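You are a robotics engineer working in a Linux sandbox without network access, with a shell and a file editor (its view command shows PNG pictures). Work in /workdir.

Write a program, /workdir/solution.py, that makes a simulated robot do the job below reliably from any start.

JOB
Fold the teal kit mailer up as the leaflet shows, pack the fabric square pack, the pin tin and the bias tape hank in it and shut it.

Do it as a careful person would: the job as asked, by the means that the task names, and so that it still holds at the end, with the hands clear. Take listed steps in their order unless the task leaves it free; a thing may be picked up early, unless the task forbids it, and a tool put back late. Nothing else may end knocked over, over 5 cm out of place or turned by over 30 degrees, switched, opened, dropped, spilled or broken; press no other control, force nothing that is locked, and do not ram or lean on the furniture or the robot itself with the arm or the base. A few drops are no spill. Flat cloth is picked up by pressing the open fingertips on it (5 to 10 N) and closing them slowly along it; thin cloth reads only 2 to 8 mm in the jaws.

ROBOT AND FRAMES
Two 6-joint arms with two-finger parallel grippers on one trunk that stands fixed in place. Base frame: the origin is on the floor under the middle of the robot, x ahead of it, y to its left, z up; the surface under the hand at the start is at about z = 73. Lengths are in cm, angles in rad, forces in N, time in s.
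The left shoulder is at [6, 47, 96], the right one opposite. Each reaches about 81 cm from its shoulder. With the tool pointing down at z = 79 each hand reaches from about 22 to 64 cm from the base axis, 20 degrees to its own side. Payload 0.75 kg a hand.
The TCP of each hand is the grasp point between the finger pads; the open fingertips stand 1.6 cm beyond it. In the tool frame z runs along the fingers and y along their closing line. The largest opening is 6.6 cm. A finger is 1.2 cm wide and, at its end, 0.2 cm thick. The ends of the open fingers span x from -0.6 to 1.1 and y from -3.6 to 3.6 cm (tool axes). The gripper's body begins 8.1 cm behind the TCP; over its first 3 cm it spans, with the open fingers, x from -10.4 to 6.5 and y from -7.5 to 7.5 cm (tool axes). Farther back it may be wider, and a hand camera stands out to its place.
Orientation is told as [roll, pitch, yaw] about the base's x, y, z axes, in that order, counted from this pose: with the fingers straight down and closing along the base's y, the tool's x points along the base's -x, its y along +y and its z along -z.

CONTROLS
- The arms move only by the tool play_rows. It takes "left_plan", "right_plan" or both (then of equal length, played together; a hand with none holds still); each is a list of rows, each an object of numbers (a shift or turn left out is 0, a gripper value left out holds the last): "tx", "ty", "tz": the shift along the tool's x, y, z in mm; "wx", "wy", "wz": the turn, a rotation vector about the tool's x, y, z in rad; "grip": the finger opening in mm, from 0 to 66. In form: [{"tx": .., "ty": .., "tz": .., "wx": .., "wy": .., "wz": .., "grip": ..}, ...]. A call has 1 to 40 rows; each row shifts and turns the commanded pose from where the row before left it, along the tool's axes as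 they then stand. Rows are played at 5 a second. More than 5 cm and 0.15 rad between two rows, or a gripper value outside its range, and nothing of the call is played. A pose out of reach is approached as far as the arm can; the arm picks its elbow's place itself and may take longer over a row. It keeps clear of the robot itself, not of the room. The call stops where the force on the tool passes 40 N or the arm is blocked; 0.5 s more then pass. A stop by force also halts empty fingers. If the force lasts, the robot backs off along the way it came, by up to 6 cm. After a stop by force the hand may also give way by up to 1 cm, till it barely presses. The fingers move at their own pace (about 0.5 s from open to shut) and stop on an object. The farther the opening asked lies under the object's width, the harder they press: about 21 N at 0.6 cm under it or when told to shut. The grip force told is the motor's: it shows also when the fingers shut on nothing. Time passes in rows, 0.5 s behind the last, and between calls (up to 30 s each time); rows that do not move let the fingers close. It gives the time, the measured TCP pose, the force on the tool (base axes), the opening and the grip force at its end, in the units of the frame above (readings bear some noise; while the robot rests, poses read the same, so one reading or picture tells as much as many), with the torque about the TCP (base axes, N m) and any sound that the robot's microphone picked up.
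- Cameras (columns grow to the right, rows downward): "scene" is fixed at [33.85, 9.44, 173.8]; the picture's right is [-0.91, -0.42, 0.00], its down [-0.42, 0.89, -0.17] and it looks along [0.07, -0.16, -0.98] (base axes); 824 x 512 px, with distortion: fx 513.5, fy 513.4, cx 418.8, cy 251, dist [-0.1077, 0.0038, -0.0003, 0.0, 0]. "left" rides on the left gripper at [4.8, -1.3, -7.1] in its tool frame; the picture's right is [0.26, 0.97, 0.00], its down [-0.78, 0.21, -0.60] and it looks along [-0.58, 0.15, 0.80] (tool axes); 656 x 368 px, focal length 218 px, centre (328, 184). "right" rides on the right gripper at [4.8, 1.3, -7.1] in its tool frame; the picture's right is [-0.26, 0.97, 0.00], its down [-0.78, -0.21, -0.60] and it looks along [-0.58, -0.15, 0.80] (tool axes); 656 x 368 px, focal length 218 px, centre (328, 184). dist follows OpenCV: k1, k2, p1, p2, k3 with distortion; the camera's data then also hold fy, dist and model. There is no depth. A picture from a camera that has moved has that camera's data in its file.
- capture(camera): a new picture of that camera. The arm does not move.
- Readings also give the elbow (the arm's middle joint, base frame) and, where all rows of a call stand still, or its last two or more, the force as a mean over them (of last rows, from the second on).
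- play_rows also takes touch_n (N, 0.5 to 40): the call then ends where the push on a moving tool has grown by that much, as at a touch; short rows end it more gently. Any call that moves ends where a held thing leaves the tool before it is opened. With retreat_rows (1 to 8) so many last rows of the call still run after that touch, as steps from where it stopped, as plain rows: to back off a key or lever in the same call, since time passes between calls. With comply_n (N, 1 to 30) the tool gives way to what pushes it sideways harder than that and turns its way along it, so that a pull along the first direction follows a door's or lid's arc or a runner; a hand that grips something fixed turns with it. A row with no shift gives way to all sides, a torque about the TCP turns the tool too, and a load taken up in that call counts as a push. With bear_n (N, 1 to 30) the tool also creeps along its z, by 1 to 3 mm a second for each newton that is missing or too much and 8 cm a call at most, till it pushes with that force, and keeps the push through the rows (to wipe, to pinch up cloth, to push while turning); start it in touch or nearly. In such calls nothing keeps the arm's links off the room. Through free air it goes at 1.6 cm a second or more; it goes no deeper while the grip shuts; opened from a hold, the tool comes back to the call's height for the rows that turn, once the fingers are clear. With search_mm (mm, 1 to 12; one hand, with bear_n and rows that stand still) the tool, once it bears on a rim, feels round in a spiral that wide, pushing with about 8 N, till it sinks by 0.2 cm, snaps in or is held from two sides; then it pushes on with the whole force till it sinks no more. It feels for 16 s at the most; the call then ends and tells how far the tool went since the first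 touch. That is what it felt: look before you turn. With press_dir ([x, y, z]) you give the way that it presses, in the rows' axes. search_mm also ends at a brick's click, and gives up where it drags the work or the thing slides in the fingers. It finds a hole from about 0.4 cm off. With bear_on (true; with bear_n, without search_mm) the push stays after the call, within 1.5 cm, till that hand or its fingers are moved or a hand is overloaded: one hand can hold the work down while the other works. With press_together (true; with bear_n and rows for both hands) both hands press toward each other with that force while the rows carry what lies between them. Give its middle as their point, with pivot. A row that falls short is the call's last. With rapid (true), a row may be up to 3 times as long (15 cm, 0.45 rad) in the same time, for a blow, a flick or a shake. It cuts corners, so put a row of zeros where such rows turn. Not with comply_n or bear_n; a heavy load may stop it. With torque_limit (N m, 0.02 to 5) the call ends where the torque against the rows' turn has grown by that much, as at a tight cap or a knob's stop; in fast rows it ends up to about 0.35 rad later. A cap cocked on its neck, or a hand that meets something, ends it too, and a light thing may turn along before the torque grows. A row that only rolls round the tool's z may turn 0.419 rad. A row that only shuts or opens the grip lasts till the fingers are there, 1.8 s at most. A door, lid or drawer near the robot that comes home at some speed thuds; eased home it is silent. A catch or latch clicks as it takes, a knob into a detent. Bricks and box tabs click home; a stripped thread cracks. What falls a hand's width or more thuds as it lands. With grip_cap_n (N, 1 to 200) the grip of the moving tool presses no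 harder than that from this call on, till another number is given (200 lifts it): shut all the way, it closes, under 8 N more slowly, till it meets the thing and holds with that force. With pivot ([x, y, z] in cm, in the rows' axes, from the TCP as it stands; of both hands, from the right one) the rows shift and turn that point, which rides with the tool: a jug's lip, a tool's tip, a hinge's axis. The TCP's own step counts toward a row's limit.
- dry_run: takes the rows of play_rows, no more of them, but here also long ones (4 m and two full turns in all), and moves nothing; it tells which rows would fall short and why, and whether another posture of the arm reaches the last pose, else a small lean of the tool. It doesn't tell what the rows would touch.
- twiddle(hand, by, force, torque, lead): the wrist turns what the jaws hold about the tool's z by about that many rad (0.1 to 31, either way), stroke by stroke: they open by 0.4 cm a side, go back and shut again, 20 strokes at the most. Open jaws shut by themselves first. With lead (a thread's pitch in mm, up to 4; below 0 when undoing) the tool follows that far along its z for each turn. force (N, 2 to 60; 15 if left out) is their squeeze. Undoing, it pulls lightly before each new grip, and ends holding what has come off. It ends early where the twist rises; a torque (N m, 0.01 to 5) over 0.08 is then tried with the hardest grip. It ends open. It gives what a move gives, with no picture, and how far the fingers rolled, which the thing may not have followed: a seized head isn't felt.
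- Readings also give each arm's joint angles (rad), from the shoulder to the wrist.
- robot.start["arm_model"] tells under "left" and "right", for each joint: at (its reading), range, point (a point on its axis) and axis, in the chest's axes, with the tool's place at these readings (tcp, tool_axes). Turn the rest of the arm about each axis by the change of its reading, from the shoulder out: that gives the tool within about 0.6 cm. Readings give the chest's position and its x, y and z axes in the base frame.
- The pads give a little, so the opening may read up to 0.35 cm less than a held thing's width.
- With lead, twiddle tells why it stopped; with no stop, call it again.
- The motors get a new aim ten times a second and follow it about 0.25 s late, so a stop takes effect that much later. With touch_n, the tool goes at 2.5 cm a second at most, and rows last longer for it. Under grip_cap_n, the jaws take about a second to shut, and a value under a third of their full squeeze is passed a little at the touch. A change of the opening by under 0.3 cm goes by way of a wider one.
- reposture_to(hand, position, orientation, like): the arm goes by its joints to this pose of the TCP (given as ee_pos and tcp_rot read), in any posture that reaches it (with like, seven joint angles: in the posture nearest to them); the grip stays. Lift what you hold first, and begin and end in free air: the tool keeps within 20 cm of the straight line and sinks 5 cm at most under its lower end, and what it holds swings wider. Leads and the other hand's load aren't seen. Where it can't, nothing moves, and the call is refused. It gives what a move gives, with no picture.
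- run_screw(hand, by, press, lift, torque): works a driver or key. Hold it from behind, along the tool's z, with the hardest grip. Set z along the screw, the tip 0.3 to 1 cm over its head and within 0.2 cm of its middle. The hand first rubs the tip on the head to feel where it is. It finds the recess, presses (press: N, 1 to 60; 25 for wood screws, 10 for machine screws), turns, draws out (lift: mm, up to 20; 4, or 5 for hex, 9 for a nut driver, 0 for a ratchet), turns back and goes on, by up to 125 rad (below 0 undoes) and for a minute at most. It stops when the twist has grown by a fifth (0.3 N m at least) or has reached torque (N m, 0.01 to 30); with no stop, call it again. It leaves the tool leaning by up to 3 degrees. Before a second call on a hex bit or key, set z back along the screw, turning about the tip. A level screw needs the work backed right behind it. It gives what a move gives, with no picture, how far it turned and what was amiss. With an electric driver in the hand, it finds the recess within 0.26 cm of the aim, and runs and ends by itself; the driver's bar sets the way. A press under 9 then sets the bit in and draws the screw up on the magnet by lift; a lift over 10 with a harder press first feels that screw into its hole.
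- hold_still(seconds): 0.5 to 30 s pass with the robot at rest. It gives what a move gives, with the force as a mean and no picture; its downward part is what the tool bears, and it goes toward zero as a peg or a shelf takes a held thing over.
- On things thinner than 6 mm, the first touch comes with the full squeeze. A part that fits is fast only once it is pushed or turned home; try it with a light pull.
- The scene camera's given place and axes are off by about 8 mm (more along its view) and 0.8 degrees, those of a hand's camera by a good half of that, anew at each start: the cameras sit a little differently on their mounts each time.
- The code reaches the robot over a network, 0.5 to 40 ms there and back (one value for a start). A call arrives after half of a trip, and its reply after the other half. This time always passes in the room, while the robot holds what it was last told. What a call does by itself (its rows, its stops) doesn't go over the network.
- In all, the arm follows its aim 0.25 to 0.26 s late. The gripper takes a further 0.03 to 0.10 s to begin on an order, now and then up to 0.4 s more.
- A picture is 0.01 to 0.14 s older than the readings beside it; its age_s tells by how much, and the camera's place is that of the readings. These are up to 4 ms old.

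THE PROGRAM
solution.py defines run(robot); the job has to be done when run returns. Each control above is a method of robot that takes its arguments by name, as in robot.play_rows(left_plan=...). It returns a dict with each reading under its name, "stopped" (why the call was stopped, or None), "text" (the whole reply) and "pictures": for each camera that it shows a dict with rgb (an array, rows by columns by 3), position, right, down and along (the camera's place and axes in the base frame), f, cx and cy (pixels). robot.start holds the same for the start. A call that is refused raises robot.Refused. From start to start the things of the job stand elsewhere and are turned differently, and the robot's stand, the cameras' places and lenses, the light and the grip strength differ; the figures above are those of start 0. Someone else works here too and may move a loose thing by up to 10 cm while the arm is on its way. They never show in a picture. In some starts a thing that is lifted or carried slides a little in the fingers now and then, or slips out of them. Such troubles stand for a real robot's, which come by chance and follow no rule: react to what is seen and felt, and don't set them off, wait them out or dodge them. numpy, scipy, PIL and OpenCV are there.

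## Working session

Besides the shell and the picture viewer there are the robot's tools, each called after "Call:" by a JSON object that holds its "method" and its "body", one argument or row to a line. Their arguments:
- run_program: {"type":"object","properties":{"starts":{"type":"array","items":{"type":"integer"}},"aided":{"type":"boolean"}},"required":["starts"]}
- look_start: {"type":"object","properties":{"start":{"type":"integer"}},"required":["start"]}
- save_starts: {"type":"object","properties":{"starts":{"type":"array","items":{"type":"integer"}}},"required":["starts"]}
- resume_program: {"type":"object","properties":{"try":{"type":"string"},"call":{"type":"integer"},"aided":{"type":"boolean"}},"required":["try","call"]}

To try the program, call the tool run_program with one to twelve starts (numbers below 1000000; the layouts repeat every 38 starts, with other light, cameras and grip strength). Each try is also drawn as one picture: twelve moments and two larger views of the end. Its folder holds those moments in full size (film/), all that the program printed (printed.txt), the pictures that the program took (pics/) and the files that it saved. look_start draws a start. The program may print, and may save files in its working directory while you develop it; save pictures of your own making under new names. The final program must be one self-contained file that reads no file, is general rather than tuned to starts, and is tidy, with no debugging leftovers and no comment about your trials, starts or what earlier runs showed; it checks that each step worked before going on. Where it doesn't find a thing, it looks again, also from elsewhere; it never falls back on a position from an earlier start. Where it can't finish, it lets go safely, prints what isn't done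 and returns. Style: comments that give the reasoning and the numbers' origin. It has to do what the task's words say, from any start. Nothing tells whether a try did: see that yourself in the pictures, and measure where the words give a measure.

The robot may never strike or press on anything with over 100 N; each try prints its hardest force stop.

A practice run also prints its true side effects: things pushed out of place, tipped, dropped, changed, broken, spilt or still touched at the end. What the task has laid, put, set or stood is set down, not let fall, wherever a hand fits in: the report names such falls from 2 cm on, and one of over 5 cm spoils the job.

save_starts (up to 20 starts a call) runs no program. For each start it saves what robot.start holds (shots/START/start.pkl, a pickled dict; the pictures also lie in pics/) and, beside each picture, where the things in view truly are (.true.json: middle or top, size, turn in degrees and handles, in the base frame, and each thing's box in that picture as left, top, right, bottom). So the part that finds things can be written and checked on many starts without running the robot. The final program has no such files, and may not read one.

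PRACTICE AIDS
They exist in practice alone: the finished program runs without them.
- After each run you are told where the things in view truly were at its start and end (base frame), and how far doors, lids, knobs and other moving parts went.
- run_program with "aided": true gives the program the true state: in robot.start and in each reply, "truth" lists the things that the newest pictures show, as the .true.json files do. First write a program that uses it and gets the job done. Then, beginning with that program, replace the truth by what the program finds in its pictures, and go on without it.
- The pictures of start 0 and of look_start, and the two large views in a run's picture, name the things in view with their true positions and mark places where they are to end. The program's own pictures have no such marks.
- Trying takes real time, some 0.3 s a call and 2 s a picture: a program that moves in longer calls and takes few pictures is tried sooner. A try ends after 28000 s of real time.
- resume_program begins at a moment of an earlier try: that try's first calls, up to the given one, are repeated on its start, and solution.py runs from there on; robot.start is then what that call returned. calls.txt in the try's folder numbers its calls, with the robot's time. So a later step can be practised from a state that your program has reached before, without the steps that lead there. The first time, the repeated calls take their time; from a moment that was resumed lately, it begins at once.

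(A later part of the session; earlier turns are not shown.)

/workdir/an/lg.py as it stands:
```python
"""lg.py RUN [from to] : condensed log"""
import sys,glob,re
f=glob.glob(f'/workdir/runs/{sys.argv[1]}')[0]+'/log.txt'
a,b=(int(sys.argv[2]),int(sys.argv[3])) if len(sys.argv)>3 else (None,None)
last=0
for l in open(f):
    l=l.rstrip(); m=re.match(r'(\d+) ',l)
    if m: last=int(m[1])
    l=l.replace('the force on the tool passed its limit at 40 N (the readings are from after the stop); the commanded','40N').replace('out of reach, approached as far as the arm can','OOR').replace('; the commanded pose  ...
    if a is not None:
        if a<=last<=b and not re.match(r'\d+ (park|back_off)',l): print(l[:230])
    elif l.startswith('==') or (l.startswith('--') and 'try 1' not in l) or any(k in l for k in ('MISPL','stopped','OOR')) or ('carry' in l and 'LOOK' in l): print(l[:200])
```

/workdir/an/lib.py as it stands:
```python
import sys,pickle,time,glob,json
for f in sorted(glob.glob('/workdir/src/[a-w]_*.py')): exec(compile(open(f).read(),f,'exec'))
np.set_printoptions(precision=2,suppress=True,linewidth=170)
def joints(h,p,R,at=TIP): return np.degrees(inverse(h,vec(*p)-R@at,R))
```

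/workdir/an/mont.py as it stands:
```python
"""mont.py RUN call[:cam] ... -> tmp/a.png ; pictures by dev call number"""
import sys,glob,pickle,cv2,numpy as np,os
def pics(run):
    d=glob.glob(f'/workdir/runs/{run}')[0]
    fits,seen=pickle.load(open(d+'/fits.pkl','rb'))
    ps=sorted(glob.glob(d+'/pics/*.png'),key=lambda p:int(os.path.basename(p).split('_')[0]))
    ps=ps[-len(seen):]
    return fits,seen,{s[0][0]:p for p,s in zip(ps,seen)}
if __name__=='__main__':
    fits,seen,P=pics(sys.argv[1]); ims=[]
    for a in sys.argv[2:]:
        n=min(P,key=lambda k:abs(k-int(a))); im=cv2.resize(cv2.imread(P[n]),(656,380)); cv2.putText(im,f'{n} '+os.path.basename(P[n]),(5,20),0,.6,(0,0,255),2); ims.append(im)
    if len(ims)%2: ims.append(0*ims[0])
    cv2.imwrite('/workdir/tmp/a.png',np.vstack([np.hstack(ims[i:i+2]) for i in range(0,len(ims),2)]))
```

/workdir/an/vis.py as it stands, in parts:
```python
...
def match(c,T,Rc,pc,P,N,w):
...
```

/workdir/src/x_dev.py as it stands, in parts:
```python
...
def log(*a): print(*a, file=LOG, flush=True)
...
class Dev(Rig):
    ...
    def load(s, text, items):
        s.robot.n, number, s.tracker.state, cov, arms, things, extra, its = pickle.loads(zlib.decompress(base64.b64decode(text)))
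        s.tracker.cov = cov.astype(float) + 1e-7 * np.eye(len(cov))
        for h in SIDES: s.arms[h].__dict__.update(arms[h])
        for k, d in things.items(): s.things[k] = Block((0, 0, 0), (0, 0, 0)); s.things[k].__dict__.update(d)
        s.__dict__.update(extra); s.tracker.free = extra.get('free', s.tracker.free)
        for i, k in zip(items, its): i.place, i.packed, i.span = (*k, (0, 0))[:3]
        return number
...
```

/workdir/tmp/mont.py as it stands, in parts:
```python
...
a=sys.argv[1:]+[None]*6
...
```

```bash
cd /workdir && for s in 0 13 18 22; do echo "#### $s"; grep -E "tuck_in:1743|turn_wings_in:1692 l|turn_wings_in:1694|tuck_in:1738" runs/081_start$s/log.txt | sed -e 's/\(FSP\|PT\|BTH\)<[^>]*>//g' | awk '/1738/{last=$0; next} /1743/{print last} {print}' | cut -c1-190; done; python an/lg.py 081_start33 329 375 | grep -v "let_go" | cut -c1-190; cd an && python mont.py 081_start33 509 510 511 455
```

```text
#### 0
428 turn_wings_in:1692 l 0.2,9.0,11.9 e 0.1,-0.3,0.1 F 2,-3,-6 g2.27 |35.6,-4.2,8.0,0.0,0.0|    LW=83 RW=82 L=23 RI=99 
432 turn_wings_in:1694 LOOK s(0.48,0.00) l(0.95,0.01) r(0.96,0.00) ok 35.4,-4.2,6.7 err -0.2,0.0,-1.3 RW:86/82 [L=22] [LW=82] [RW=86] 
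467 tuck_in:1738 r -0.1,-1.0,6.5 e 0.2,0.0,0.0 F 1,0,9 g6.20 H 0,0,2 |35.8,-5.0,8.0,0.0,0.0|    L=91 T=88 
472 tuck_in:1743 LOOK s(0.53,0.00) r(0.80,0.00) l(0.96,0.01) ok 35.5,-5.0,7.6 err -0.1,0.2,-0.4 L:98/91 LT:80/87 LI:100/93 RT:80/94 RI:100/86 [L=98] [T=88] 
#### 13
413 turn_wings_in:1692 l -0.3,9.3,11.5 e 0.1,0.0,0.0 F -0,-1,-6 g2.15 |37.1,-4.8,-2.0,0.0,0.0| RW=85 LW=86 L=28 
417 turn_wings_in:1694 LOOK s(0.47,0.00) l(0.97,0.00) r(0.95,0.00) ok 37.4,-4.6,-1.6 err 0.3,0.2,0.4 [L=27] [LW=87] [RW=86] 
451 tuck_in:1738 r -0.2,-0.8,6.6 e 0.1,0.2,0.0 F 1,2,12 g6.17 H 3,-2,-3 L=91 T=88 
456 tuck_in:1743 LOOK s(0.55,0.00) r(0.74,0.00) l(0.96,0.03) ok 37.4,-5.0,-0.7 err 0.5,0.3,0.3 L:82/91 T:93/88 [L=82] [T=93] 
463 tuck_in:1738 r -0.5,-1.1,6.6 e -0.1,-0.1,0.3 F 0,0,20 g6.09 H 2,-1,-2 
468 tuck_in:1743 LOOK s(0.55,0.00) r(0.75,0.00) l(0.95,0.00) ok 37.3,-5.1,-0.7 err 0.0,0.0,0.0 B:95/91 [L=92] [T=87] 
#### 18
417 turn_wings_in:1692 l -0.1,9.1,12.0 e 0.0,-0.2,0.4 F -1,-2,-7 g2.21 |36.5,-2.0,11.0,0.0,0.0|    LW=83 RW=83 L=23 
421 turn_wings_in:1694 LOOK s(0.45,0.01) l(0.96,0.00) r(0.96,0.01) ok 37.2,-1.8,11.1 err 0.7,0.2,0.1 [L=23] [LW=81] [RW=82] 
454 tuck_in:1738 r 0.2,-1.3,6.5 e 0.5,-0.3,0.0 F -3,-1,16 g6.19 H 2,-0,3 
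459 tuck_in:1743 LOOK s(0.55,0.00) r(0.75,0.00) l(0.97,0.01) ok 37.0,-2.6,10.9 err 0.5,0.3,-0.1 B:95/91 L:97/91 LT:80/86 LI:100/93 RT:80/94 RI:100/86 [L=97] [T=88] 
#### 22
440 turn_wings_in:1692 l -0.9,9.1,11.4 e -0.0,-0.2,0.2 F -0,0,-6 g2.22 |35.4,-2.5,-12.0,0.0,0.0|    RW=84 LW=85 L=26 
444 turn_wings_in:1694 LOOK s(0.47,0.01) l(0.96,0.01) r(0.95,0.00) ok 36.7,-2.9,-12.0 err 1.3,-0.4,-0.0 L:21/25 [L=21] [LW=84] [RW=83] 
477 tuck_in:1738 r 0.2,-1.2,6.5 e 0.5,-0.2,0.0 F -1,-6,20 g6.20 H 2,1,14 
482 tuck_in:1743 LOOK s(0.54,0.00) r(0.71,0.00) l(0.96,0.01) ok 36.1,-3.7,-12.2 err 0.9,-0.5,-1.2 [L=94] [T=88] 
329 crease:1410 LOOK l(0.95,0.02) ok 38.7,-10.7,1.1 err -0.6,0.3,0.1 L:-0/4 LBE:80/86 RW:1/6 [LO=51] [LT=57] [LI=17]
== lock the left wall call 329 t 877.6
-- try 1 call 329
330 close:1418 r 6.9,-7.0,10.7 e 0.8,0.2,0.0 F 0,3,16 g0.20 |39.5,-10.9,0.0,0.1,0.0| L=-9 RI=98
331 close:1420 l -2.9,11.9,10.9 e 0.3,-0.2,0.3 F -1,2,4 g5.61 H -0,2,16
332 close:1421 LOOK l(0.92,0.00) ok 39.2,-10.7,0.4 err -0.3,0.2,0.4 L:-12/-9 LBE:80/86 RW:3/7
333 close:1424 l -2.9,8.8,7.6 e -0.3,0.1,-0.1 F -7,8,5 g5.63 H -0,3,16 LT=77 LI=28 LO=57
334 close:1424 l -2.8,7.3,7.1 e -0.2,0.2,-0.2 F -7,9,4 g4.73 H 3,3,15 LT=74 LFE=88 LO=73 LBE=88
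335 close:1424 l -2.7,5.7,6.2 e -0.1,0.2,-0.2 F -7,11,3 g4.49 H 2,3,15 LT=77 LO=89
336 close:1424 l -2.7,6.3,5.0 e -0.1,0.2,-0.0 F -7,13,3 g3.39 H 2,3,15 |39.4,-11.1,0.0,0.1,0.0| LT=90 LI=38
337 close:1424 l -2.7,6.7,3.9 e -0.3,-0.2,0.1 F -6,12,5 g2.78 H 2,1,15 LT=98 LI=49
338 close:1425 r 5.8,-7.3,10.8 e 0.8,-0.1,0.1 F 11,1,6 g0.20 |39.4,-11.3,-1.0,0.0,0.0| L=-5
339 close:1426 l -2.2,6.6,2.6 e -0.6,-0.2,0.1 F -8,13,5 g2.79 H 10,2,6 LI=59
340 close:1426 l -1.5,6.5,2.1 e -0.6,-0.5,0.5 F -8,14,8 g2.87 H 9,1,5 LI=61
341 close:1427 l -1.2,8.7,2.4 e -0.3,-0.4,1.0 F 1,-7,3 g0.90 H 9,2,6 LI=110 LT=70 LBE=90
342 close:1431 l -1.2,8.7,2.2 e -0.3,-0.0,0.8 F -11,22,30 g0.88 H 8,0,6 LFE=90 LT=72
343 close:1431 l -1.3,8.7,2.2 e -0.4,-0.1,0.8 F -13,25,28 g1.00 H 8,0,6 LI=104 LT=76
344 close:1431 l -1.1,8.4,2.4 e 0.0,0.0,0.0 F 7,-15,0 g0.99 stopped in row 1 (left hand): 40N pose is n |39.6,-11.7,-1.0,0.1,0.0|
351 find_mailer:1766 LOOK s(0.66,0.01) ok 39.2,-11.1,-1.1 err -0.1,0.2,-0.1 [LO=85] [LT=57] [LI=55]
-- try 2 call 352
353 pinch_lid:1085 r 7.4,-16.0,15.2 e -0.2,0.2,-0.1 F 2,-2,5 g4.98
354 pinch_lid:1086 LOOK r(0.53,0.01) ok 39.0,-11.3,-1.3 err -0.3,0.0,-0.3 LT:62/79
355 pinch_lid:1088 r 5.9,-7.3,10.7 e -0.1,-0.1,-0.1 F -5,0,15 g0.24 RW=4
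356 close:1418 r 6.7,-7.3,10.6 e 0.6,-0.1,-0.1 F -3,1,17 g0.24 |39.3,-11.2,-2.0,0.3,3.0| L=-7
357 close:1420 l -3.1,10.9,11.1 e 0.1,0.1,-0.0 F -5,7,5 g6.20 H -2,1,17
358 close:1421 LOOK l(0.93,0.00) ok 39.2,-11.2,-1.2 err -0.1,0.0,0.8 L:-13/-7 LFE:83/90 LT:60/80 LI:55/99
359 close:1424 l -2.2,7.3,8.2 e 0.3,0.0,-0.1 F -7,8,4 g6.20 H -1,0,17
360 close:1424 l -2.2,7.1,7.4 e 0.3,-0.0,0.0 F -1,3,-5 g4.78 H -2,2,17
361 close:1424 l -2.4,5.9,6.3 e 0.2,0.4,-0.1 F -8,14,4 g4.51 H -1,2,17 heard: click, click LT=80 LI=99
362 close:1424 l -2.3,6.2,5.0 e 0.3,0.2,-0.1 F -8,13,3 g3.62 H -1,-0,16 |39.3,-11.4,-2.0,0.4,3.0|
363 close:1424 l -2.3,6.9,3.7 e 0.1,0.0,-0.1 F -8,14,2 g2.75 H -0,-0,17
364 close:1425 r 5.8,-7.7,10.7 e 0.7,-0.5,0.1 F 10,1,5 g0.24 |39.2,-11.5,-2.0,0.0,0.0| L=-5
365 close:1426 l -1.3,7.0,2.6 e 0.3,0.2,0.0 F -8,16,2 g2.82 H 10,0,5
366 close:1426 l -0.6,7.2,1.5 e 0.3,0.2,-0.1 F -7,14,3 g2.92 H 9,0,6
367 close:1427 l -0.6,9.0,1.6 e 0.3,-0.1,0.2 F 10,-20,-1 g0.86 H 8,-0,6
368 close:1431 l -0.7,8.9,1.6 e 0.2,-0.1,0.2 F 1,1,19 g0.86 H 8,-0,6
369 close:1435 l -1.7,9.6,8.4 e 0.2,0.1,-0.0 F 8,-14,-3 g3.96 H 7,0,7
372 close:1438 LOOK s(0.58,0.01) l(0.97,0.00) ok 38.4,-10.8,-1.0 err 0.2,0.3,0.0 LFE:83/90 RW:2/7 [LO=90] [LT=80] [LI=100]
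== pack the fabric square pack call 372 t 952.2
-- try 1 call 372
```

View /workdir/tmp/a.png

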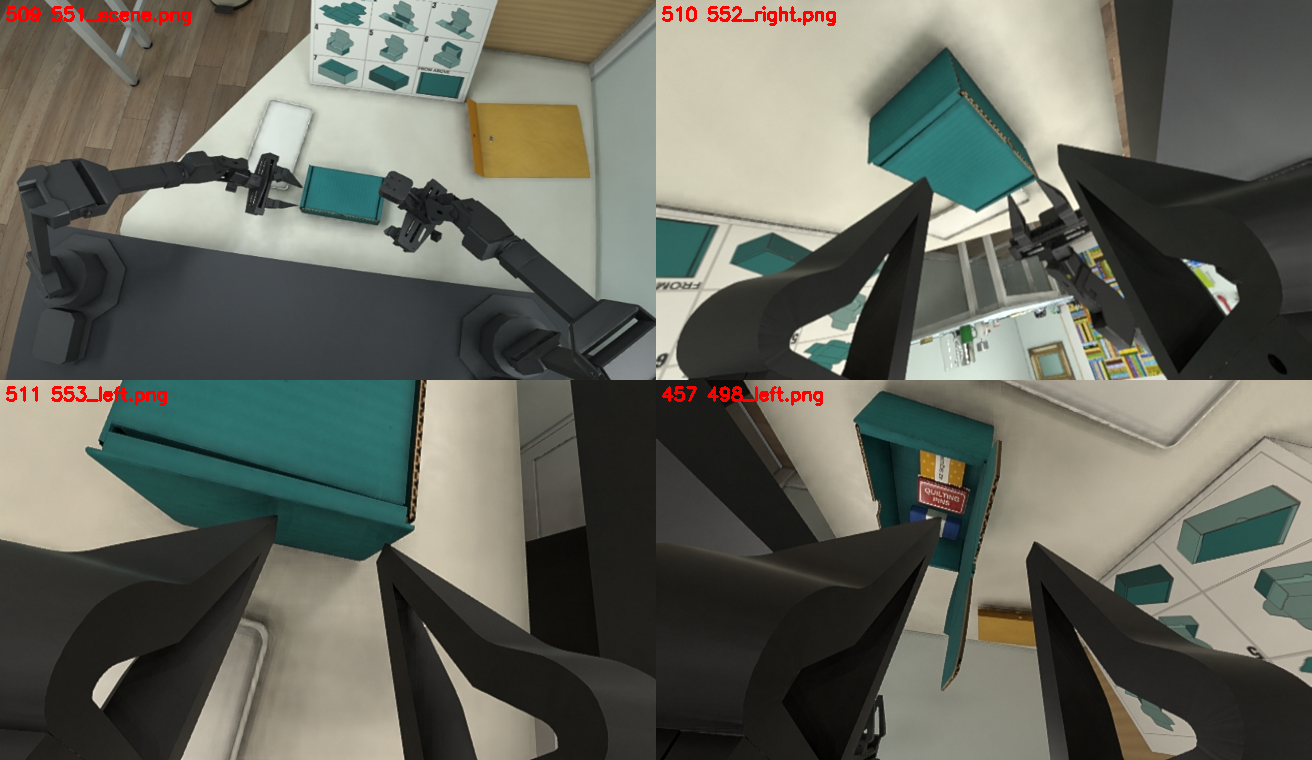

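```bash
cd /workdir && ls runs/081_start22; cat runs/081_start22/printed.txt | head -30; grep -E "^==|carry:1134" runs/081_start22/log.txt | cut -c1-110 | sed -e 's/LOOK.* ok//' ; for s in 16 37; do echo "### $s"; python an/lg.py 081_start$s 22 60 | cut -c1-250; done
```

```text
calls.txt
film
film.png
fits.pkl
log.txt
marks.pkl
pics
printed.txt
solution.py
whites.pkl
 0(5pose1.4,0.2,-1.1) 1x2 2x2 3x3 4 5x2 6 7 8 9 10 11 12 13 14 15 16 17 18(390pose1.3,-0.6,-0.5) 19(406pose1.3,-0.7,-0.5) 20 21x3(429pose1.4,-0.3,-2.5 444pose1.3,-0.4,-0.0) DONE
== find the mailer call 0 t 0.0
== lift the left inner panel call 22 t 55.6
29 carry:1134  36.1,-27.6,-2.7 err 0.6,-0.4,-0.7 
33 carry:1134  36.6,-23.3,-5.4 err 0.6,-0.3,-0.4 
48 carry:1134  36.0,-23.3,4.8 err 0.5,-0.6,-0.2 
== lift the right inner panel call 70 t 174.5
77 carry:1134  35.7,-23.4,4.5 err 0.4,-0.3,-0.5 
== lift the right wing panel call 97 t 234.8
104 carry:1134  35.0,-21.8,4.2 err 0.3,-0.3,-0.8 
== lift the back wall call 133 t 313.2
140 carry:1134  35.2,-14.9,5.5 err 0.3,-0.2,-0.5 
144 carry:1134  35.4,-12.5,4.4 err 0.4,-0.2,-0.6 
148 carry:1134  35.6,-11.8,4.0 err 0.3,-0.2,-1.0 
== lift the front panel call 165 t 381.8
174 carry:1134  37.8,-11.8,4.4 err 0.4,-0.4,-0.6 
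== stand the back wall up call 194 t 456.1
== stand the front wall up call 209 t 519.5
== fold the left back ear in call 216 t 558.8
== fold the left front ear in call 228 t 602.7
== fold the right back ear in call 235 t 624.1
== fold the right front ear in call 247 t 665.1
== raise the right flap call 254 t 686.5
262 carry:1134  39.4,-12.0,-3.5 err 0.5,-0.6,-0.5 
== crease the right flap call 275 t 752.1
== lock the right wall call 294 t 796.8
== raise the left flap call 313 t 820.8
320 carry:1134  38.0,-12.1,0.7 err 0.6,-0.5,-0.3 
== crease the left flap call 328 t 872.4
331 carry:1134  38.0,-10.8,0.6 err 0.6,-0.7,-0.4 
== lock the left wall call 351 t 926.6
== pack the fabric square pack call 370 t 949.8
379 carry:1134  38.6,-2.4,-2.7 err 1.1,-0.6,-0.7 B:95/90 L:-4/-1 
== pack the pin tin call 395 t 1016.7
== pack the bias tape hank call 411 t 1058.5
== shut the lid call 427 t 1099.2
### 16
23 press_on:1065 r -0.2,-3.0,3.6 e -0.2,-0.0,0.3 F -0,1,3 g6.20
24 press_on:1066 LOOK r(0.98,0.00) ok 33.3,-4.3,3.6 err -0.2,0.4,0.6
25 press_on:1067 r 0.0,-3.2,1.1 e 0.0,-0.2,-0.2 F 1,1,3 g6.20
26 press_on:1068 r -0.0,-3.1,0.3 e -0.0,-0.1,0.0 F -4,-7,19 g6.14 |33.6,-4.5,3.0,0.0,0.0|
27 carry:1131 r -0.4,-11.6,0.3 e -0.0,0.4,0.0 F -0,1,0 g6.21 |33.5,-12.8,6.0,0.0,0.0|
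29 carry:1134 LOOK s(0.80,0.01) r(0.98,0.00) ok 33.5,-12.5,6.9 err -0.0,0.3,0.9
30 arrange:1156 r -0.2,-3.4,0.4 e 0.0,0.4,0.1 F 6,5,14 g6.15
31 let_go:1118 r -0.4,-3.6,6.2 e -0.1,0.2,-0.1 F -0,-1,-4 g6.19
32 lift:1217 r 0.2,17.0,3.1 e 0.4,0.0,1.0 F -5,-10,2 g6.19 right hand OOR: row 20 (row 20: joint 2 at its end (1 is at the shoulder); short by 0.8 cm and 0.
33 lift:1218 LOOK r(0.95,0.00) ok 33.2,-12.5,6.3 err -0.3,0.4,0.3
34 lift:1219 r 0.2,16.9,2.6 e 0.0,0.0,0.0 F 4,5,2 g6.19 right hand OOR: row 1 (row 1: joint 2 at its end (1 is at the shoulder); short by 2.6 cm and 0.07
36 let_go:1118 l 0.7,55.5,28.6 e 0.1,-0.0,0.0 F -0,1,-6 g6.61
### 37
23 press_on:1065 r 0.1,-2.9,3.4 e 0.1,0.1,0.1 F 3,1,4 g6.22
24 press_on:1066 LOOK r(0.98,0.00) ok 28.0,-19.8,13.3 err 0.3,0.4,0.3
25 press_on:1067 r 0.1,-3.1,1.4 e 0.1,-0.1,0.1 F 2,0,4 g6.22
26 press_on:1068 r -0.3,-3.1,0.2 e -0.3,-0.1,-0.1 F 0,-0,20 g6.24
27 carry:1131 r 2.0,-6.3,0.3 e -0.4,0.5,-0.0 F -5,-1,15 g6.19 |28.2,-20.7,14.0,0.0,0.0|
29 carry:1134 LOOK s(0.82,0.00) r(0.99,0.00) ok 28.6,-20.6,14.4 err 0.4,0.1,0.4
30 arrange:1156 r 1.4,-5.4,0.3 e -0.3,0.5,-0.0 F 2,3,19 g6.19
31 carry:1131 r 4.0,-7.5,0.3 e -0.3,0.7,0.0 F 5,4,14 g6.13 |30.7,-21.7,16.0,0.1,0.0|
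33 carry:1134 LOOK s(0.83,0.00) r(0.99,0.00) ok 31.0,-21.6,15.9 err 0.3,0.1,-0.1
34 arrange:1156 r 1.8,-5.9,0.3 e -0.3,0.7,0.0 F -0,3,15 g6.13
35 carry:1131 r 2.8,-7.8,0.3 e -0.3,0.7,0.0 F -3,3,15 g6.17 |31.1,-22.0,16.0,0.0,0.0|
37 carry:1134 LOOK s(0.83,0.00) r(0.99,0.00) ok 31.4,-22.0,16.7 err 0.3,-0.0,0.7
38 arrange:1156 r 2.5,-7.2,0.3 e -0.3,0.7,0.0 F 2,4,20 g6.17
39 let_go:1118 r 2.6,-7.7,6.2 e -0.1,0.3,-0.1 F -1,1,-5 g6.22
40 lift:1217 r 0.1,16.7,2.5 e 0.3,-0.2,0.3 F 1,2,2 g6.22 right hand OOR: row 22 (row 22: the arm would meet the robot's body; short by 0.4 cm and 0.0 rad)
41 lift:1218 LOOK r(0.95,0.00) ok 31.2,-21.6,16.1 err 0.1,0.5,-0.9
42 lift:1219 r 0.0,16.1,2.3 e 0.0,0.0,0.0 F 2,1,3 g6.22 right hand OOR: row 1 (row 1: the arm would meet the robot's body; short by 2.3 cm and 0.017 rad)
44 let_go:1118 l 14.4,62.8,28.6 e -0.1,-0.1,-0.1 F 0,2,-4 g6.61
```

View /workdir/runs/081_start22/film.png

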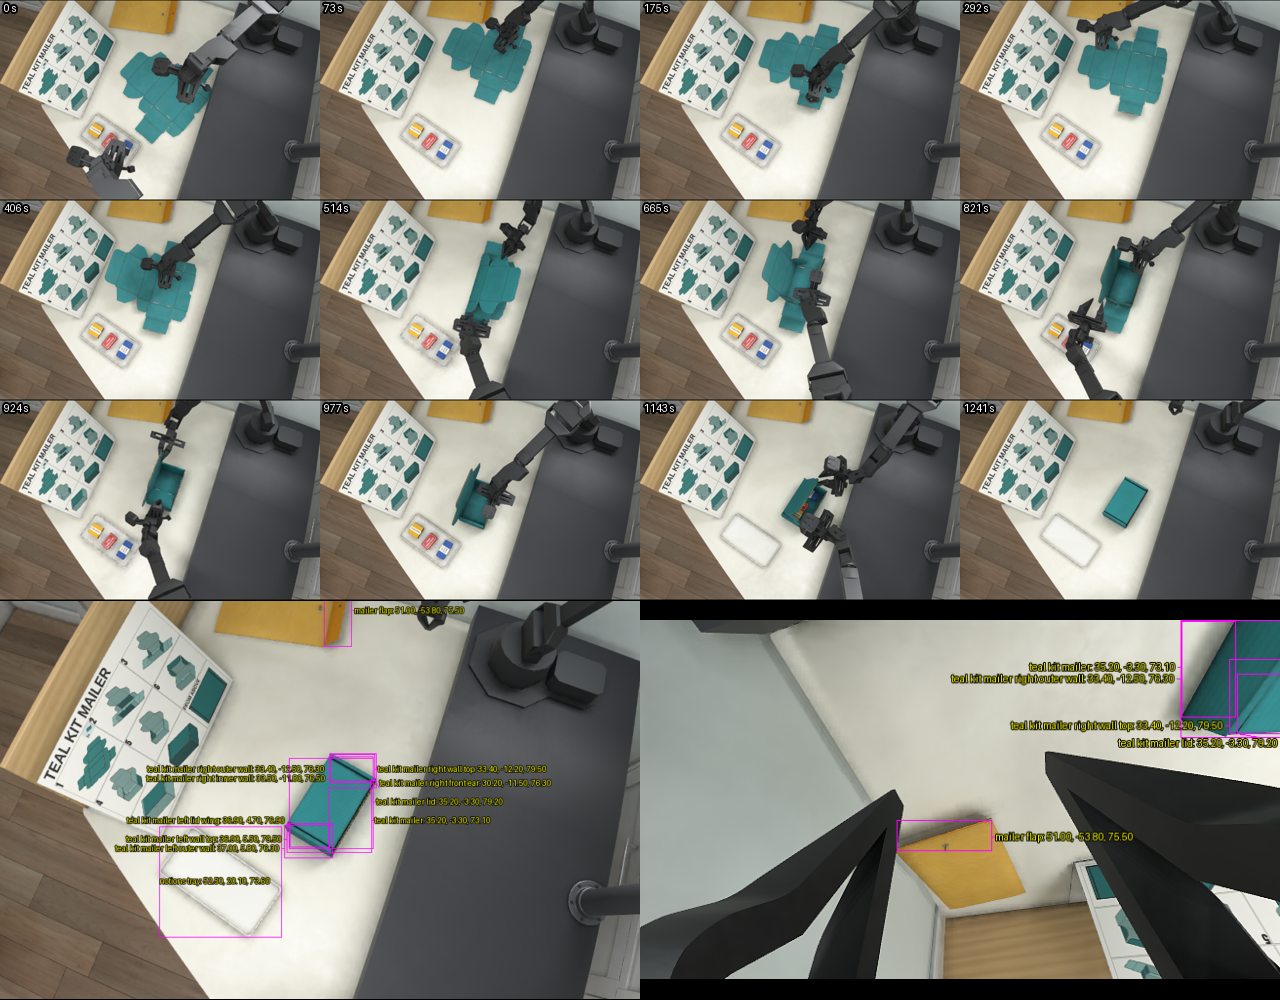

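```bash
cd /workdir && python an/lg.py 081_start22 22 60 | cut -c1-200; cat an/dry.py; for s in 0 13 18 2 22 33 5 12 16 1 30 37; do echo -n "$s: "; grep -E "carry:1131" runs/081_start$s/log.txt | wc -l; done
```

```text
23 press_on:1065 r -0.0,-3.0,3.3 e -0.0,-0.0,0.0 F -1,1,3 g6.18
24 press_on:1066 LOOK r(0.98,0.00) ok 32.4,-7.6,-20.6 err 0.7,-0.1,-0.6
25 press_on:1067 r 0.1,-3.0,1.3 e 0.1,-0.0,0.0 F -2,-8,4 g6.18
26 press_on:1068 r 0.2,-3.0,0.1 e 0.2,0.0,-0.2 F 3,8,15 g6.17
27 carry:1131 r 12.0,-22.6,0.1 e -0.3,0.1,-0.2 F -3,-1,-1 g6.20 |35.5,-27.2,-2.0,0.0,0.0|
29 carry:1134 LOOK s(0.80,0.00) r(0.99,0.00) ok 36.1,-27.6,-2.7 err 0.6,-0.4,-0.7
30 arrange:1156 r -0.1,-5.4,0.1 e -0.2,0.1,-0.2 F 5,3,15 g6.20
31 carry:1131 r -0.2,1.7,0.1 e 0.2,-0.3,-0.2 F -2,-4,12 g6.20 |36.0,-23.0,-5.0,0.0,0.0|
33 carry:1134 LOOK s(0.80,0.01) r(0.99,0.00) ok 36.6,-23.3,-5.4 err 0.6,-0.3,-0.4
34 arrange:1156 r -0.3,-2.7,0.1 e 0.2,-0.3,-0.2 F 0,-2,15 g6.20
35 let_go:1118 r -0.1,-2.4,6.3 e 0.3,0.0,0.0 F 0,-1,-6 g6.20
37 press_on:1065 l -0.3,16.7,3.1 e -0.3,-0.1,-0.0 F -9,11,4 g6.21
38 press_on:1066 LOOK l(0.97,0.00) ok 36.5,-23.4,-5.4 err 0.5,-0.4,-0.4
39 press_on:1067 l -0.0,15.8,1.4 e -0.0,0.0,-0.0 F -10,12,5 g6.21
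40 press_on:1068 l 0.1,15.5,0.7 e 0.1,0.2,0.1 F -3,3,25 g6.21
41 press_on:1065 r -0.2,-16.7,3.1 e -0.2,0.1,-0.1 F 1,-1,4 g6.20 H -2,2,25
42 press_on:1066 LOOK r(0.98,0.00) ok 36.6,-23.7,-5.2 err 0.6,-0.7,-0.2
43 press_on:1067 r 0.0,-15.6,1.4 e 0.0,0.2,0.0 F -4,-1,4 g6.20 H -3,3,26
44 press_on:1068 r 0.2,-15.5,0.4 e 0.2,-0.2,-0.2 F 0,1,20 g6.17 H -1,2,24
45 carry:1131 l -5.9,15.3,0.7 e 0.0,0.0,0.1 F 0,0,1 g6.21 H 4,1,7 |35.5,-22.7,5.0,0.1,0.0|
45 carry:1131 r 2.7,-14.6,0.4 e -0.0,-0.3,-0.2 F 4,1,7 g6.16 H 0,0,1
48 carry:1134 LOOK s(0.81,0.00) l(0.95,0.00) r(0.97,0.00) ok 36.0,-23.3,4.8 err 0.5,-0.6,-0.2
49 arrange:1156 l -2.5,15.6,0.7 e 0.1,0.0,0.1 F 2,-5,24 g6.20 H -0,-1,24
49 arrange:1156 r 0.5,-15.4,0.4 e -0.1,-0.3,-0.2 F -0,-1,24 g6.16 H 2,-5,24
50 let_go:1118 l -2.9,18.5,5.6 e 0.0,-0.1,-0.1 F 5,-12,-6 g6.19 H -1,-1,24
51 let_go:1118 r 1.0,-18.3,5.8 e 0.1,-0.1,-0.0 F -1,1,-6 g6.19
53 lift:1217 r -0.5,16.5,2.0 e -0.3,-0.4,-0.2 F -2,-4,3 g6.19
54 lift:1218 LOOK r(0.94,0.00) ok 35.9,-22.9,4.4 err 0.4,-0.2,-0.6
55 lift:1219 r 0.1,17.0,1.5 e 0.1,0.2,0.2 F -6,-10,3 g6.19
56 lift:1220 r -0.1,15.7,0.3 e -0.1,-0.0,-0.1 F -0,0,21 g6.16 |35.6,-23.1,5.0,0.1,0.0|
57 lift:1222 r -0.1,15.9,0.2 e -0.1,0.2,-0.1 F 0,5,19 g5.82
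58 lift:1227 r 0.0,16.2,0.3 e 0.0,0.2,-0.0 F -5,-7,20 g5.78 |35.4,-23.0,5.0,0.1,0.0| LI=30
59 lift:1230 r -0.7,13.8,4.7 e 0.1,-0.0,-0.1 F 6,5,-6 g6.59 LI=16
"""Kinematic harness: runs the job with ideal arms and card on the saved layouts; reports what lacks reach or room."""
from lib import *
PARTS = ['f+'] * 18 + ['f-'] * 18 + ['rail'] * 10 + ['cam', 'mount', 'stalk'] + ['wrist'] * 3 + ['load'] + ['arm'] * 3
class R0:
    class Refused(Exception): pass
def truth(i):
    T={}
    for c in ('scene','left','right'):
        for t in json.load(open(f'../shots/{i}/pics/000_{c}.true.json'))['things']: T.setdefault(t['name'],t)
    return T
class Fake(Rig):
    def __init__(s,i):
        r=R0(); r.start=pickle.load(open(f'../shots/{i}/start.pkl','rb')); super().__init__(r); s.T=truth(i); s.w={'left':6.6,'right':6.6}; s.bad={}; s.t=0; s.calls=0; s.moves=[]
    def wait(s,sec): s.t+=sec
    def note(s,k,x):
        if x>0:
            f=sys._getframe(2); n=[]
            while f.f_code.co_name in('move','creep','play','reach','travel','both'): n.append(f.f_code.co_name); f=f.f_back
            k=f"{k}@{f.f_code.co_name}:{f.f_lineno}{'r' if 'reach' in n else 't' if 'travel' in n else ''}"
            s.bad[k]=max(s.bad.get(k,0),x)
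    def play(s,paths,step=3.,free=False,frame=None,**o):
        frame=frame or s.tracker.frame(); n=0; s.calls+=1
        for h,ways in paths.items():
            a=s.arms[h]; st=a.expand(ways,frame,step); n=max(n,len(st))
            for k,todo in enumerate(st):
                g0=a.goal; a.row(*todo); tcp,axes=todo[:2]
                ov=overreach(h,tcp,axes)
                for j in range(6): s.note(f'{h[0]}j{j+1}',ov[j]-(.8 if j not in(2,4) else 2))
                s.note(h[0]+'span',ov[6]-.6); s.note(h[0]+'jump',np.abs(a.goal-g0).max()-.45)
                sp=arm_spheres(h,tcp,axes,max(a.grip,0),0)
                for name,b in s.things.items():
                    if name==getattr(s,'cur',None): continue
                    d=sp[:,3]-b.distance(sp[:,:3])-(.3 if name=='plate' else 0); 
                    if name=='tray' and getattr(s,'cur',None): continue
                    s.note(f'{h[0]}{PARTS[d.argmax()]}-{name[:4]}',d.max()-.05)
                if free and step>2:
                    d=(sp[:,3]-panel_distances(s.tracker.placed(),sp[:,:3])); i,j=np.unravel_index(d.argmax(),d.shape)
                    if PARTS[j][0]!='f' and PARTS[j]!='load': s.note(f'{h[0]}{PARTS[j]}-{PANELS[i].name}',d.max())
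                    o2=s.arms[OTHER[h]]; so=arm_spheres(o2.side,*o2.pose(),o2.grip); s.note('arms',(sp[:,3][:,None]+so[:,3]-cdist(sp[:,:3],so[:,:3])).max())
            if a.goal[4]<0: s.note(h[0]+'FLIP',9); a.goal=inverse(h,*forward(h,a.goal)[:2]); a.aim=a.goal
            a.read=a.goal; s.w[h]=a.grip if a.grip>0 else s.shutw
        s.t+=n*.2+.5
        if 'grip_cap_n' not in o and any(abs(w.push[2]+14)<.01 and abs(w.point[2]-1.4)<.1 for ws in paths.values() for w in ws): s.clicks+=1
    shutw=.3
    def width(s,h): return s.w[h]
    def view(s,c): return type('V',(),{'name':c})()
    def fit(s,views,slip):
        if s.outcomes: s.tracker.expect(s.outcomes[0],1)
        s.outcomes=[]; return True
def see(self,rig,view,tolerance=0):
    t=rig.T[self.name]
    if getattr(rig,'held',None)==self.name:
        p,R=rig.arms[view.name].pose(); o,B=rig.tracker.frame(); self.rel=rig.slot
        self.place=vec(*(o+B@self.rel)[:2],rig.tracker.pose()[2])
    else: self.place=vec(*t['centre'][:2],t['yaw'])
    rig.things[self.name]=Block.around(self.corners(), 0, 0, 2.1, loose=True); return True
def slid(rig,side,item,lean): rig.held=item.name; rig.slot=rig.where(side)[0]*(1,1,0)+(.8,.6,0); return TIP
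_carry=carry
def carry(rig,pose,press):
    a=rig.tracker.pose(); _carry(rig,pose,press); rig.tracker.state[Tracker.PLACE]=pose
    if np.any(a!=pose): rig.moves.append(('2' if all(k.hold for k in rig.arms.values()) else '')+str(pose.round().astype(int).tolist())); [rig.note('slide-'+k,-b.distance(put(np.linspace(a,pose,9),outline(rig.tracker.angles()))).min()) for k,b in rig.things.items()]
_cg=choose_grasp
def choose_grasp(rig,item,sides):
    r=_cg(rig,item,sides)
    if len(sides)>1: rig.moves.append(f'{r[0][0].upper()}{r[2]}')
    return r
import lib; lib.slid=slid; lib.carry=carry; lib.choose_grasp=choose_grasp
def go(i,verbose=False):
    rig=Fake(i); items=make_items(); b=rig.T['teal kit mailer']; rig.tracker.state[Tracker.PLACE]=*b['centre'][:2],(b['yaw']+270)%360-180
    Item.see=see; map_room(rig,View('scene',rig.robot.start,rig.whites['scene']),items); rig.nearest=max(24,b['centre'][0]-7.5)
    print(i,rig.tracker.pose(),[k for k in rig.things if k[:4] in('enve','leaf')]); t0=time.time()
    for h in SIDES: rig.park(h)
    calibrate(rig); rig.calibrated=True; out=''; moves=[]
    for name,done,act in job(rig,items):
        rig.cur=name[9:] if name.startswith('pack') else None
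        n=0
        while not done() and n<4:
            n+=1
            rig.shutw=.3 if not name.endswith('panel') else 5.9
            if rig.cur:
                _hold=hold
                it=next(k for k in items if k.name==rig.cur); rig.shutw=1.1
            try: act()
            except Setback as e: out+=f' SETBACK {e}'
        bad={k:x for k,x in rig.bad.items() if x>.25}
        moves+=[(name.split()[0][:2]+''.join(w[0] for w in name.split()[2:])+':' if rig.moves else '')+' '.join(str(m).replace(' ','') for m in rig.moves)]
        if bad or not done(): out+=f"\n   {name}: "+' '.join(f'{k}:{x:.1f}' for k,x in bad.items())+('' if done() else ' NOT DONE')
        rig.bad={}; rig.moves=[]
    print('  ',*filter(None,moves),out); print(f'   sim {rig.t:.0f}s calls {rig.calls} cpu {time.time()-t0:.0f}s')
if __name__=='__main__':
    for i in map(int,sys.argv[1:]): go(i)
0: 14
13: 10
18: 11
2: 19
22: 14
33: 10
5: 13
12: 13
16: 1
1: 3
30: 2
37: 3
```

```bash
cd /workdir && python - <<'E'
import json,glob
for c in ('scene','left','right'):
    for t in json.load(open(f'shots/22/pics/000_{c}.true.json'))['things']:
        if 'teal' not in t['name']: print(c,t['name'],t.get('centre'),t.get('size'),t.get('yaw'),t.get('now'))
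import pickle,base64,zlib,numpy as np
m=pickle.load(open('runs/081_start22/marks.pkl','rb'))
d=pickle.loads(zlib.decompress(base64.b64decode(m[22][1])))
for k,b in d[5].items(): print(k,b['middle'].round(1),b['half'].round(1),np.degrees(np.arctan2(b['axes'][1,0],b['axes'][0,0])).round())
E
ls runs/081_start22/film; cd an; python - <<'E'
import cv2,glob,numpy as np
from mont import pics
f,s,P=pics('081_start22')
sc=[n for n,p in P.items() if 'scene' in p]
ims=[cv2.resize(cv2.imread(P[n]),(660,410)) for n in sc[:4]]
for im,n in zip(ims,sc): cv2.putText(im,str(n),(5,20),0,.7,(0,0,255),2)
cv2.imwrite('../tmp/a.png',np.vstack([np.hstack(ims[:2]),np.hstack(ims[2:])]))
E
```

```text
scene fabric square pack [59.8, 18.3, 74.2] [5.1, 5.1, 1.7] 80.0 None
scene pin tin [52.3, 20.6, 74.2] [6.6, 4.0, 1.6] 71.0 None
scene bias tape hank [44.9, 21.7, 74.2] [7.8, 3.8, 1.6] 79.0 None
scene notions tray [52.5, 20.1, 73.6] [12.5, 25.0, 1.2] 76.0 None
left fabric square pack [59.8, 18.3, 74.2] [5.1, 5.1, 1.7] 80.0 None
left pin tin [52.3, 20.6, 74.2] [6.6, 4.0, 1.6] 71.0 None
left bias tape hank [44.9, 21.7, 74.2] [7.8, 3.8, 1.6] 79.0 None
left notions tray [52.5, 20.1, 73.6] [12.5, 25.0, 1.2] 76.0 None
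right fabric square pack [59.8, 18.3, 74.2] [5.1, 5.1, 1.7] 80.0 None
right pin tin [52.3, 20.6, 74.2] [6.6, 4.0, 1.6] 71.0 None
right bias tape hank [44.9, 21.7, 74.2] [7.8, 3.8, 1.6] 79.0 None
right notions tray [52.5, 20.1, 73.6] [12.5, 25.0, 1.2] 76.0 None
plate [ 0.  0. 81.] [19.3 60.   2.5] 0.0
fabric square pack [60.8 17.9 74. ] [2.5 2.6 1. ] 80.0
pin tin [53.4 20.2 74. ] [3.3 2.  1. ] 71.0
bias tape hank [45.7 21.3 74. ] [3.9 1.9 1. ] 79.0
tray [53.6 19.8 73.6] [ 6.5 12.5  0.6] 79.0
envelope 0 [ 62.6 -46.   74.8] [16.6 11.   1.8] 10.0
leaflet [86.4 -8.  73. ] [20.  25.2  4. ] 0.0
leaflet top [93.4 -8.  73. ] [20.  25.2 16. ] 0.0
00_0s.png
01_73s.png
02_175s.png
03_292s.png
04_406s.png
05_514s.png
06_665s.png
07_821s.png
08_924s.png
09_977s.png
10_1143s.png
11_1241s.png
```

View /workdir/tmp/a.png

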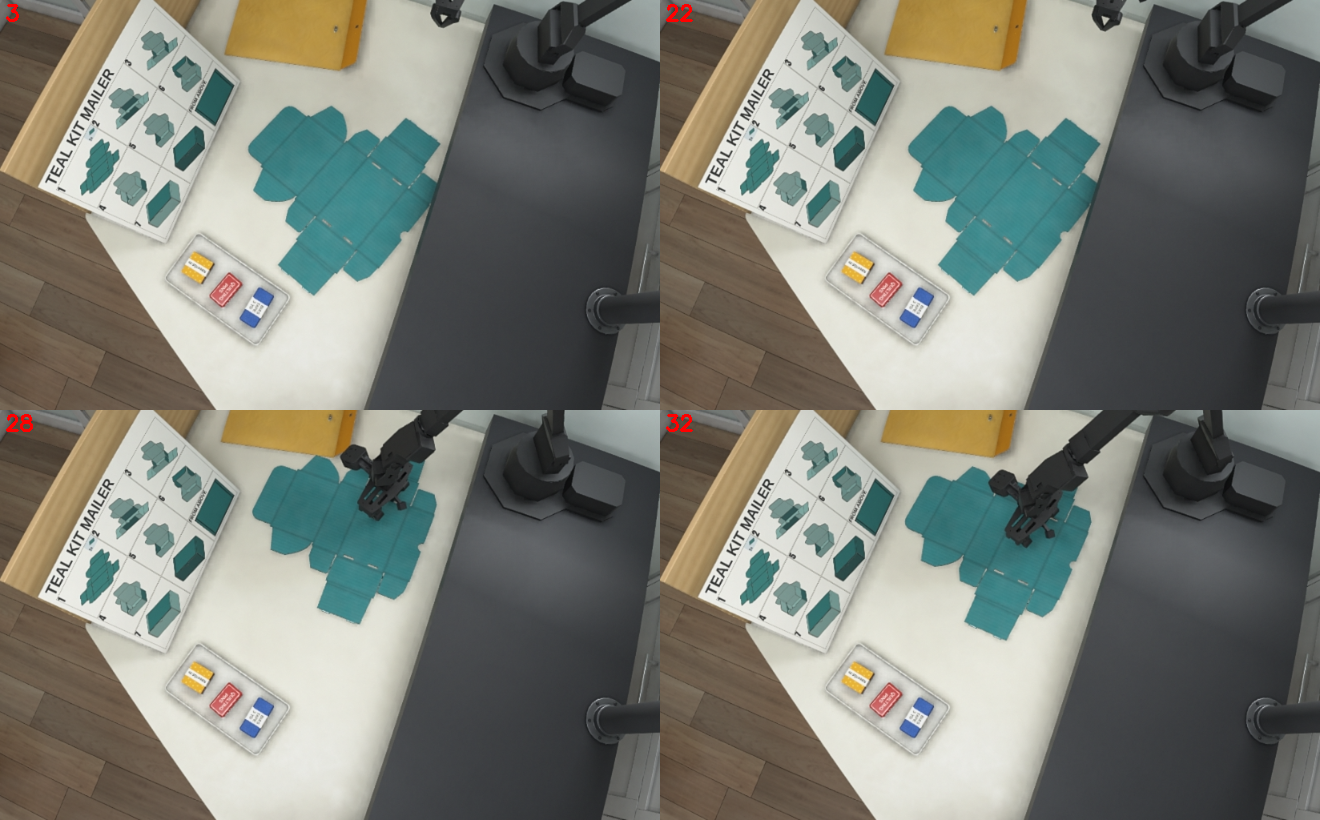

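```bash
cd /workdir && cat > an/carrystat.py <<'E'
import sys,re,glob,numpy as np
for f in sorted(glob.glob(f'/workdir/runs/{sys.argv[1]}_*/log.txt')):
    pos={}; box=None; est=None; L=open(f).read().split('\n')
    for i,l in enumerate(L):
        m=re.match(r'\d+ (\w+):\d+ ([lr]) (\S+) e (\S+) F (\S+)',l)
        b=re.search(r'\|([^|]*)\|',l); nb=np.array(b[1].split(','),float) if b else box
        if m:
            p,e,F=(np.array(k.split(','),float) for k in m.groups()[2:])
            if m[1]=='carry' and box is not None and p[2]<2:
                two='carry' in L[i+1] and 'LOOK' not in L[i+1] or ('carry' in L[i-1] and 'LOOK' not in L[i-1])
                if not two:
                    a=np.radians(box[2]); R=np.array([[np.cos(a),-np.sin(a)],[np.sin(a),np.cos(a)]])
                    d=R@(p-pos[m[2]])[:2]; db=(nb-box)[:2]
                    print(f.split('/')[-2][9:],l.split()[0],m[2],'hand',d.round(1),'box',db.round(1),f'dyaw {nb[2]-box[2]:.0f} ratio {db@d/(d@d):.2f}','e',e[:2],'Fz',F[2])
            pos[m[2]]=p
        box=nb
E
python an/carrystat.py 081
```

```text
0 61 r hand [0.6 1.8] box [0.2 0.4] dyaw 0 ratio 0.23 e [0.9 0.1] Fz 10.0
0 88 r hand [-4.  -0.2] box [-3.8 -0.2] dyaw -1 ratio 0.95 e [ 0.4 -0.3] Fz 1.0
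0 105 r hand [0.9 2.8] box [0.7 2.1] dyaw -1 ratio 0.75 e [ 0.6 -0.4] Fz 16.0
0 109 r hand [-1.7  1.8] box [-1.   1.2] dyaw -1 ratio 0.63 e [ 0.4 -0.1] Fz 5.0
0 136 r hand [ 0.7 10.2] box [0.8 7.7] dyaw -3 ratio 0.76 e [ 0.8 -0.3] Fz 15.0
0 140 r hand [-1.3  3. ] box [-0.5  2. ] dyaw -1 ratio 0.62 e [ 1.  -0.4] Fz 15.0
0 144 r hand [-0.8  2.1] box [0.2 0.5] dyaw -1 ratio 0.18 e [0.3 0.2] Fz 15.0
0 171 r hand [ 5.5 -2. ] box [ 5.3 -1.7] dyaw 1 ratio 0.95 e [-0.8  0.8] Fz 14.0
1 27 r hand [2.1 5.8] box [0.5 1.5] dyaw 1 ratio 0.25 e [0.1 0. ] Fz 9.0
1 31 r hand [1.6 4.2] box [0.6 1.5] dyaw 0 ratio 0.36 e [ 0.1 -0.3] Fz 10.0
1 49 r hand [0.5 3.3] box [0.1 1.3] dyaw -1 ratio 0.39 e [0.7 0.3] Fz 8.0
12 124 r hand [ -5.9 -11.6] box [-4.8 -8.4] dyaw 2 ratio 0.74 e [0.1 0.5] Fz 8.0
12 128 r hand [-2.7 -1.8] box [-2.6 -1.7] dyaw 0 ratio 0.95 e [0.2 0.2] Fz 9.0
12 164 r hand [-0.2 -2.5] box [-0.2 -1.7] dyaw 1 ratio 0.68 e [-0.2  0.3] Fz 2.0
12 191 r hand [-1.1 -1. ] box [-0.7 -0.5] dyaw 0 ratio 0.57 e [0.4 0.3] Fz 3.0
12 227 r hand [ 2.8 -2.1] box [ 1.3 -0.8] dyaw 2 ratio 0.43 e [-0.3  0.9] Fz 15.0
12 231 r hand [ 1.5 -1.6] box [ 0.4 -0.4] dyaw 0 ratio 0.26 e [-0.3  0.8] Fz 16.0
12 235 r hand [ 0.4 -3.4] box [ 0.4 -3. ] dyaw 1 ratio 0.89 e [0.1 0.3] Fz 5.0
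12 261 r hand [2.8 0.6] box [2.9 0.5] dyaw -1 ratio 1.01 e [-0.3  0.3] Fz 15.0
13 79 r hand [-1.2 -1.2] box [-1.2 -1.2] dyaw 0 ratio 1.00 e [0.1 0.1] Fz 0.0
13 123 r hand [4.8 0.7] box [4.3 0.6] dyaw 1 ratio 0.90 e [-0.1  0.4] Fz 14.0
16 27 r hand [ 0.  -8.5] box [-0.1 -8.3] dyaw 3 ratio 0.98 e [-0.   0.4] Fz 0.0
18 88 r hand [-5.4 -1. ] box [-4.  -0.8] dyaw -2 ratio 0.74 e [0.7 0.4] Fz 3.0
18 92 r hand [-1.6 -1.5] box [-1.3 -1.1] dyaw 0 ratio 0.80 e [0.5 0.4] Fz 5.0
18 119 r hand [4. 9.] box [3.3 6.4] dyaw -1 ratio 0.73 e [-0.  0.] Fz 13.0
18 123 r hand [0.2 2.8] box [0.3 2.1] dyaw 0 ratio 0.75 e [ 0.2 -0.2] Fz 13.0
18 149 r hand [ 3.7 -0.8] box [ 3.3 -0.6] dyaw 0 ratio 0.89 e [-0.6  0.5] Fz 16.0
2 27 r hand [ 2.6 -2.1] box [ 2.4 -1.8] dyaw 2 ratio 0.89 e [-0.6  0.6] Fz 17.0
2 142 r hand [2.7 0.8] box [2.7 0.7] dyaw -1 ratio 0.99 e [-0.3  0.4] Fz 19.0
22 27 r hand [  4.4 -22.5] box [  3.8 -19.7] dyaw 18 ratio 0.88 e [-0.3  0.1] Fz -1.0
22 31 r hand [0.1 7.1] box [0.5 4.2] dyaw -3 ratio 0.59 e [ 0.2 -0.3] Fz 12.0
22 75 r hand [0.1 1.7] box [0.1 0.3] dyaw 0 ratio 0.18 e [ 0.1 -0.1] Fz 14.0
22 102 r hand [-1.4  1.5] box [-0.7  0.7] dyaw 0 ratio 0.48 e [ 0.1 -0.2] Fz 1.0
22 138 r hand [0.3 8.6] box [0.4 6.1] dyaw -1 ratio 0.71 e [ 0.4 -0.4] Fz 14.0
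22 142 r hand [-0.   3.1] box [0.1 2.4] dyaw -1 ratio 0.77 e [ 0.4 -0.2] Fz 12.0
22 146 r hand [-0.2  1.6] box [0.3 0.7] dyaw 0 ratio 0.40 e [ 0.2 -0. ] Fz 13.0
22 172 r hand [3.2 0.3] box [2.4 0.4] dyaw 1 ratio 0.76 e [-0.1  0.3] Fz 14.0
30 27 r hand [ 2.8 -1. ] box [ 2.2 -0.9] dyaw 0 ratio 0.79 e [-0.6  0.5] Fz 15.0
30 31 r hand [ 1.4 -1.5] box [ 1.1 -1. ] dyaw 1 ratio 0.70 e [-0.6  0.4] Fz 15.0
33 88 r hand [-0.4 -2.7] box [-0.3 -2.4] dyaw 1 ratio 0.90 e [-0.1  0.5] Fz 5.0
33 115 r hand [-7.3  0.3] box [-5.6  0.1] dyaw -4 ratio 0.77 e [0.4 0.2] Fz 2.0
33 142 r hand [ 3.7 -0. ] box [ 3.3 -0.1] dyaw 2 ratio 0.89 e [-0.4  0.3] Fz 16.0
33 168 r hand [ 5.3 -2. ] box [ 4.6 -1.4] dyaw 1 ratio 0.85 e [-0.4  0.8] Fz 12.0
37 27 r hand [ 3.  -2.6] box [ 0.5 -0.5] dyaw 1 ratio 0.18 e [-0.4  0.5] Fz 15.0
37 31 r hand [ 3.  -1.4] box [ 2.5 -1. ] dyaw 2 ratio 0.80 e [-0.3  0.7] Fz 14.0
37 35 r hand [ 1.5 -1.6] box [ 0.4 -0.3] dyaw 0 ratio 0.23 e [-0.3  0.7] Fz 15.0
5 27 r hand [3.1 0.8] box [2.7 0.8] dyaw 0 ratio 0.89 e [-0.5  0.7] Fz 19.0
5 89 r hand [-1.4 -2.5] box [-1.2 -2.1] dyaw 0 ratio 0.85 e [-0.   0.1] Fz -0.0
5 151 r hand [4.3 0.4] box [4.3 0.4] dyaw 2 ratio 1.00 e [-0.2  0.5] Fz 12.0
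```

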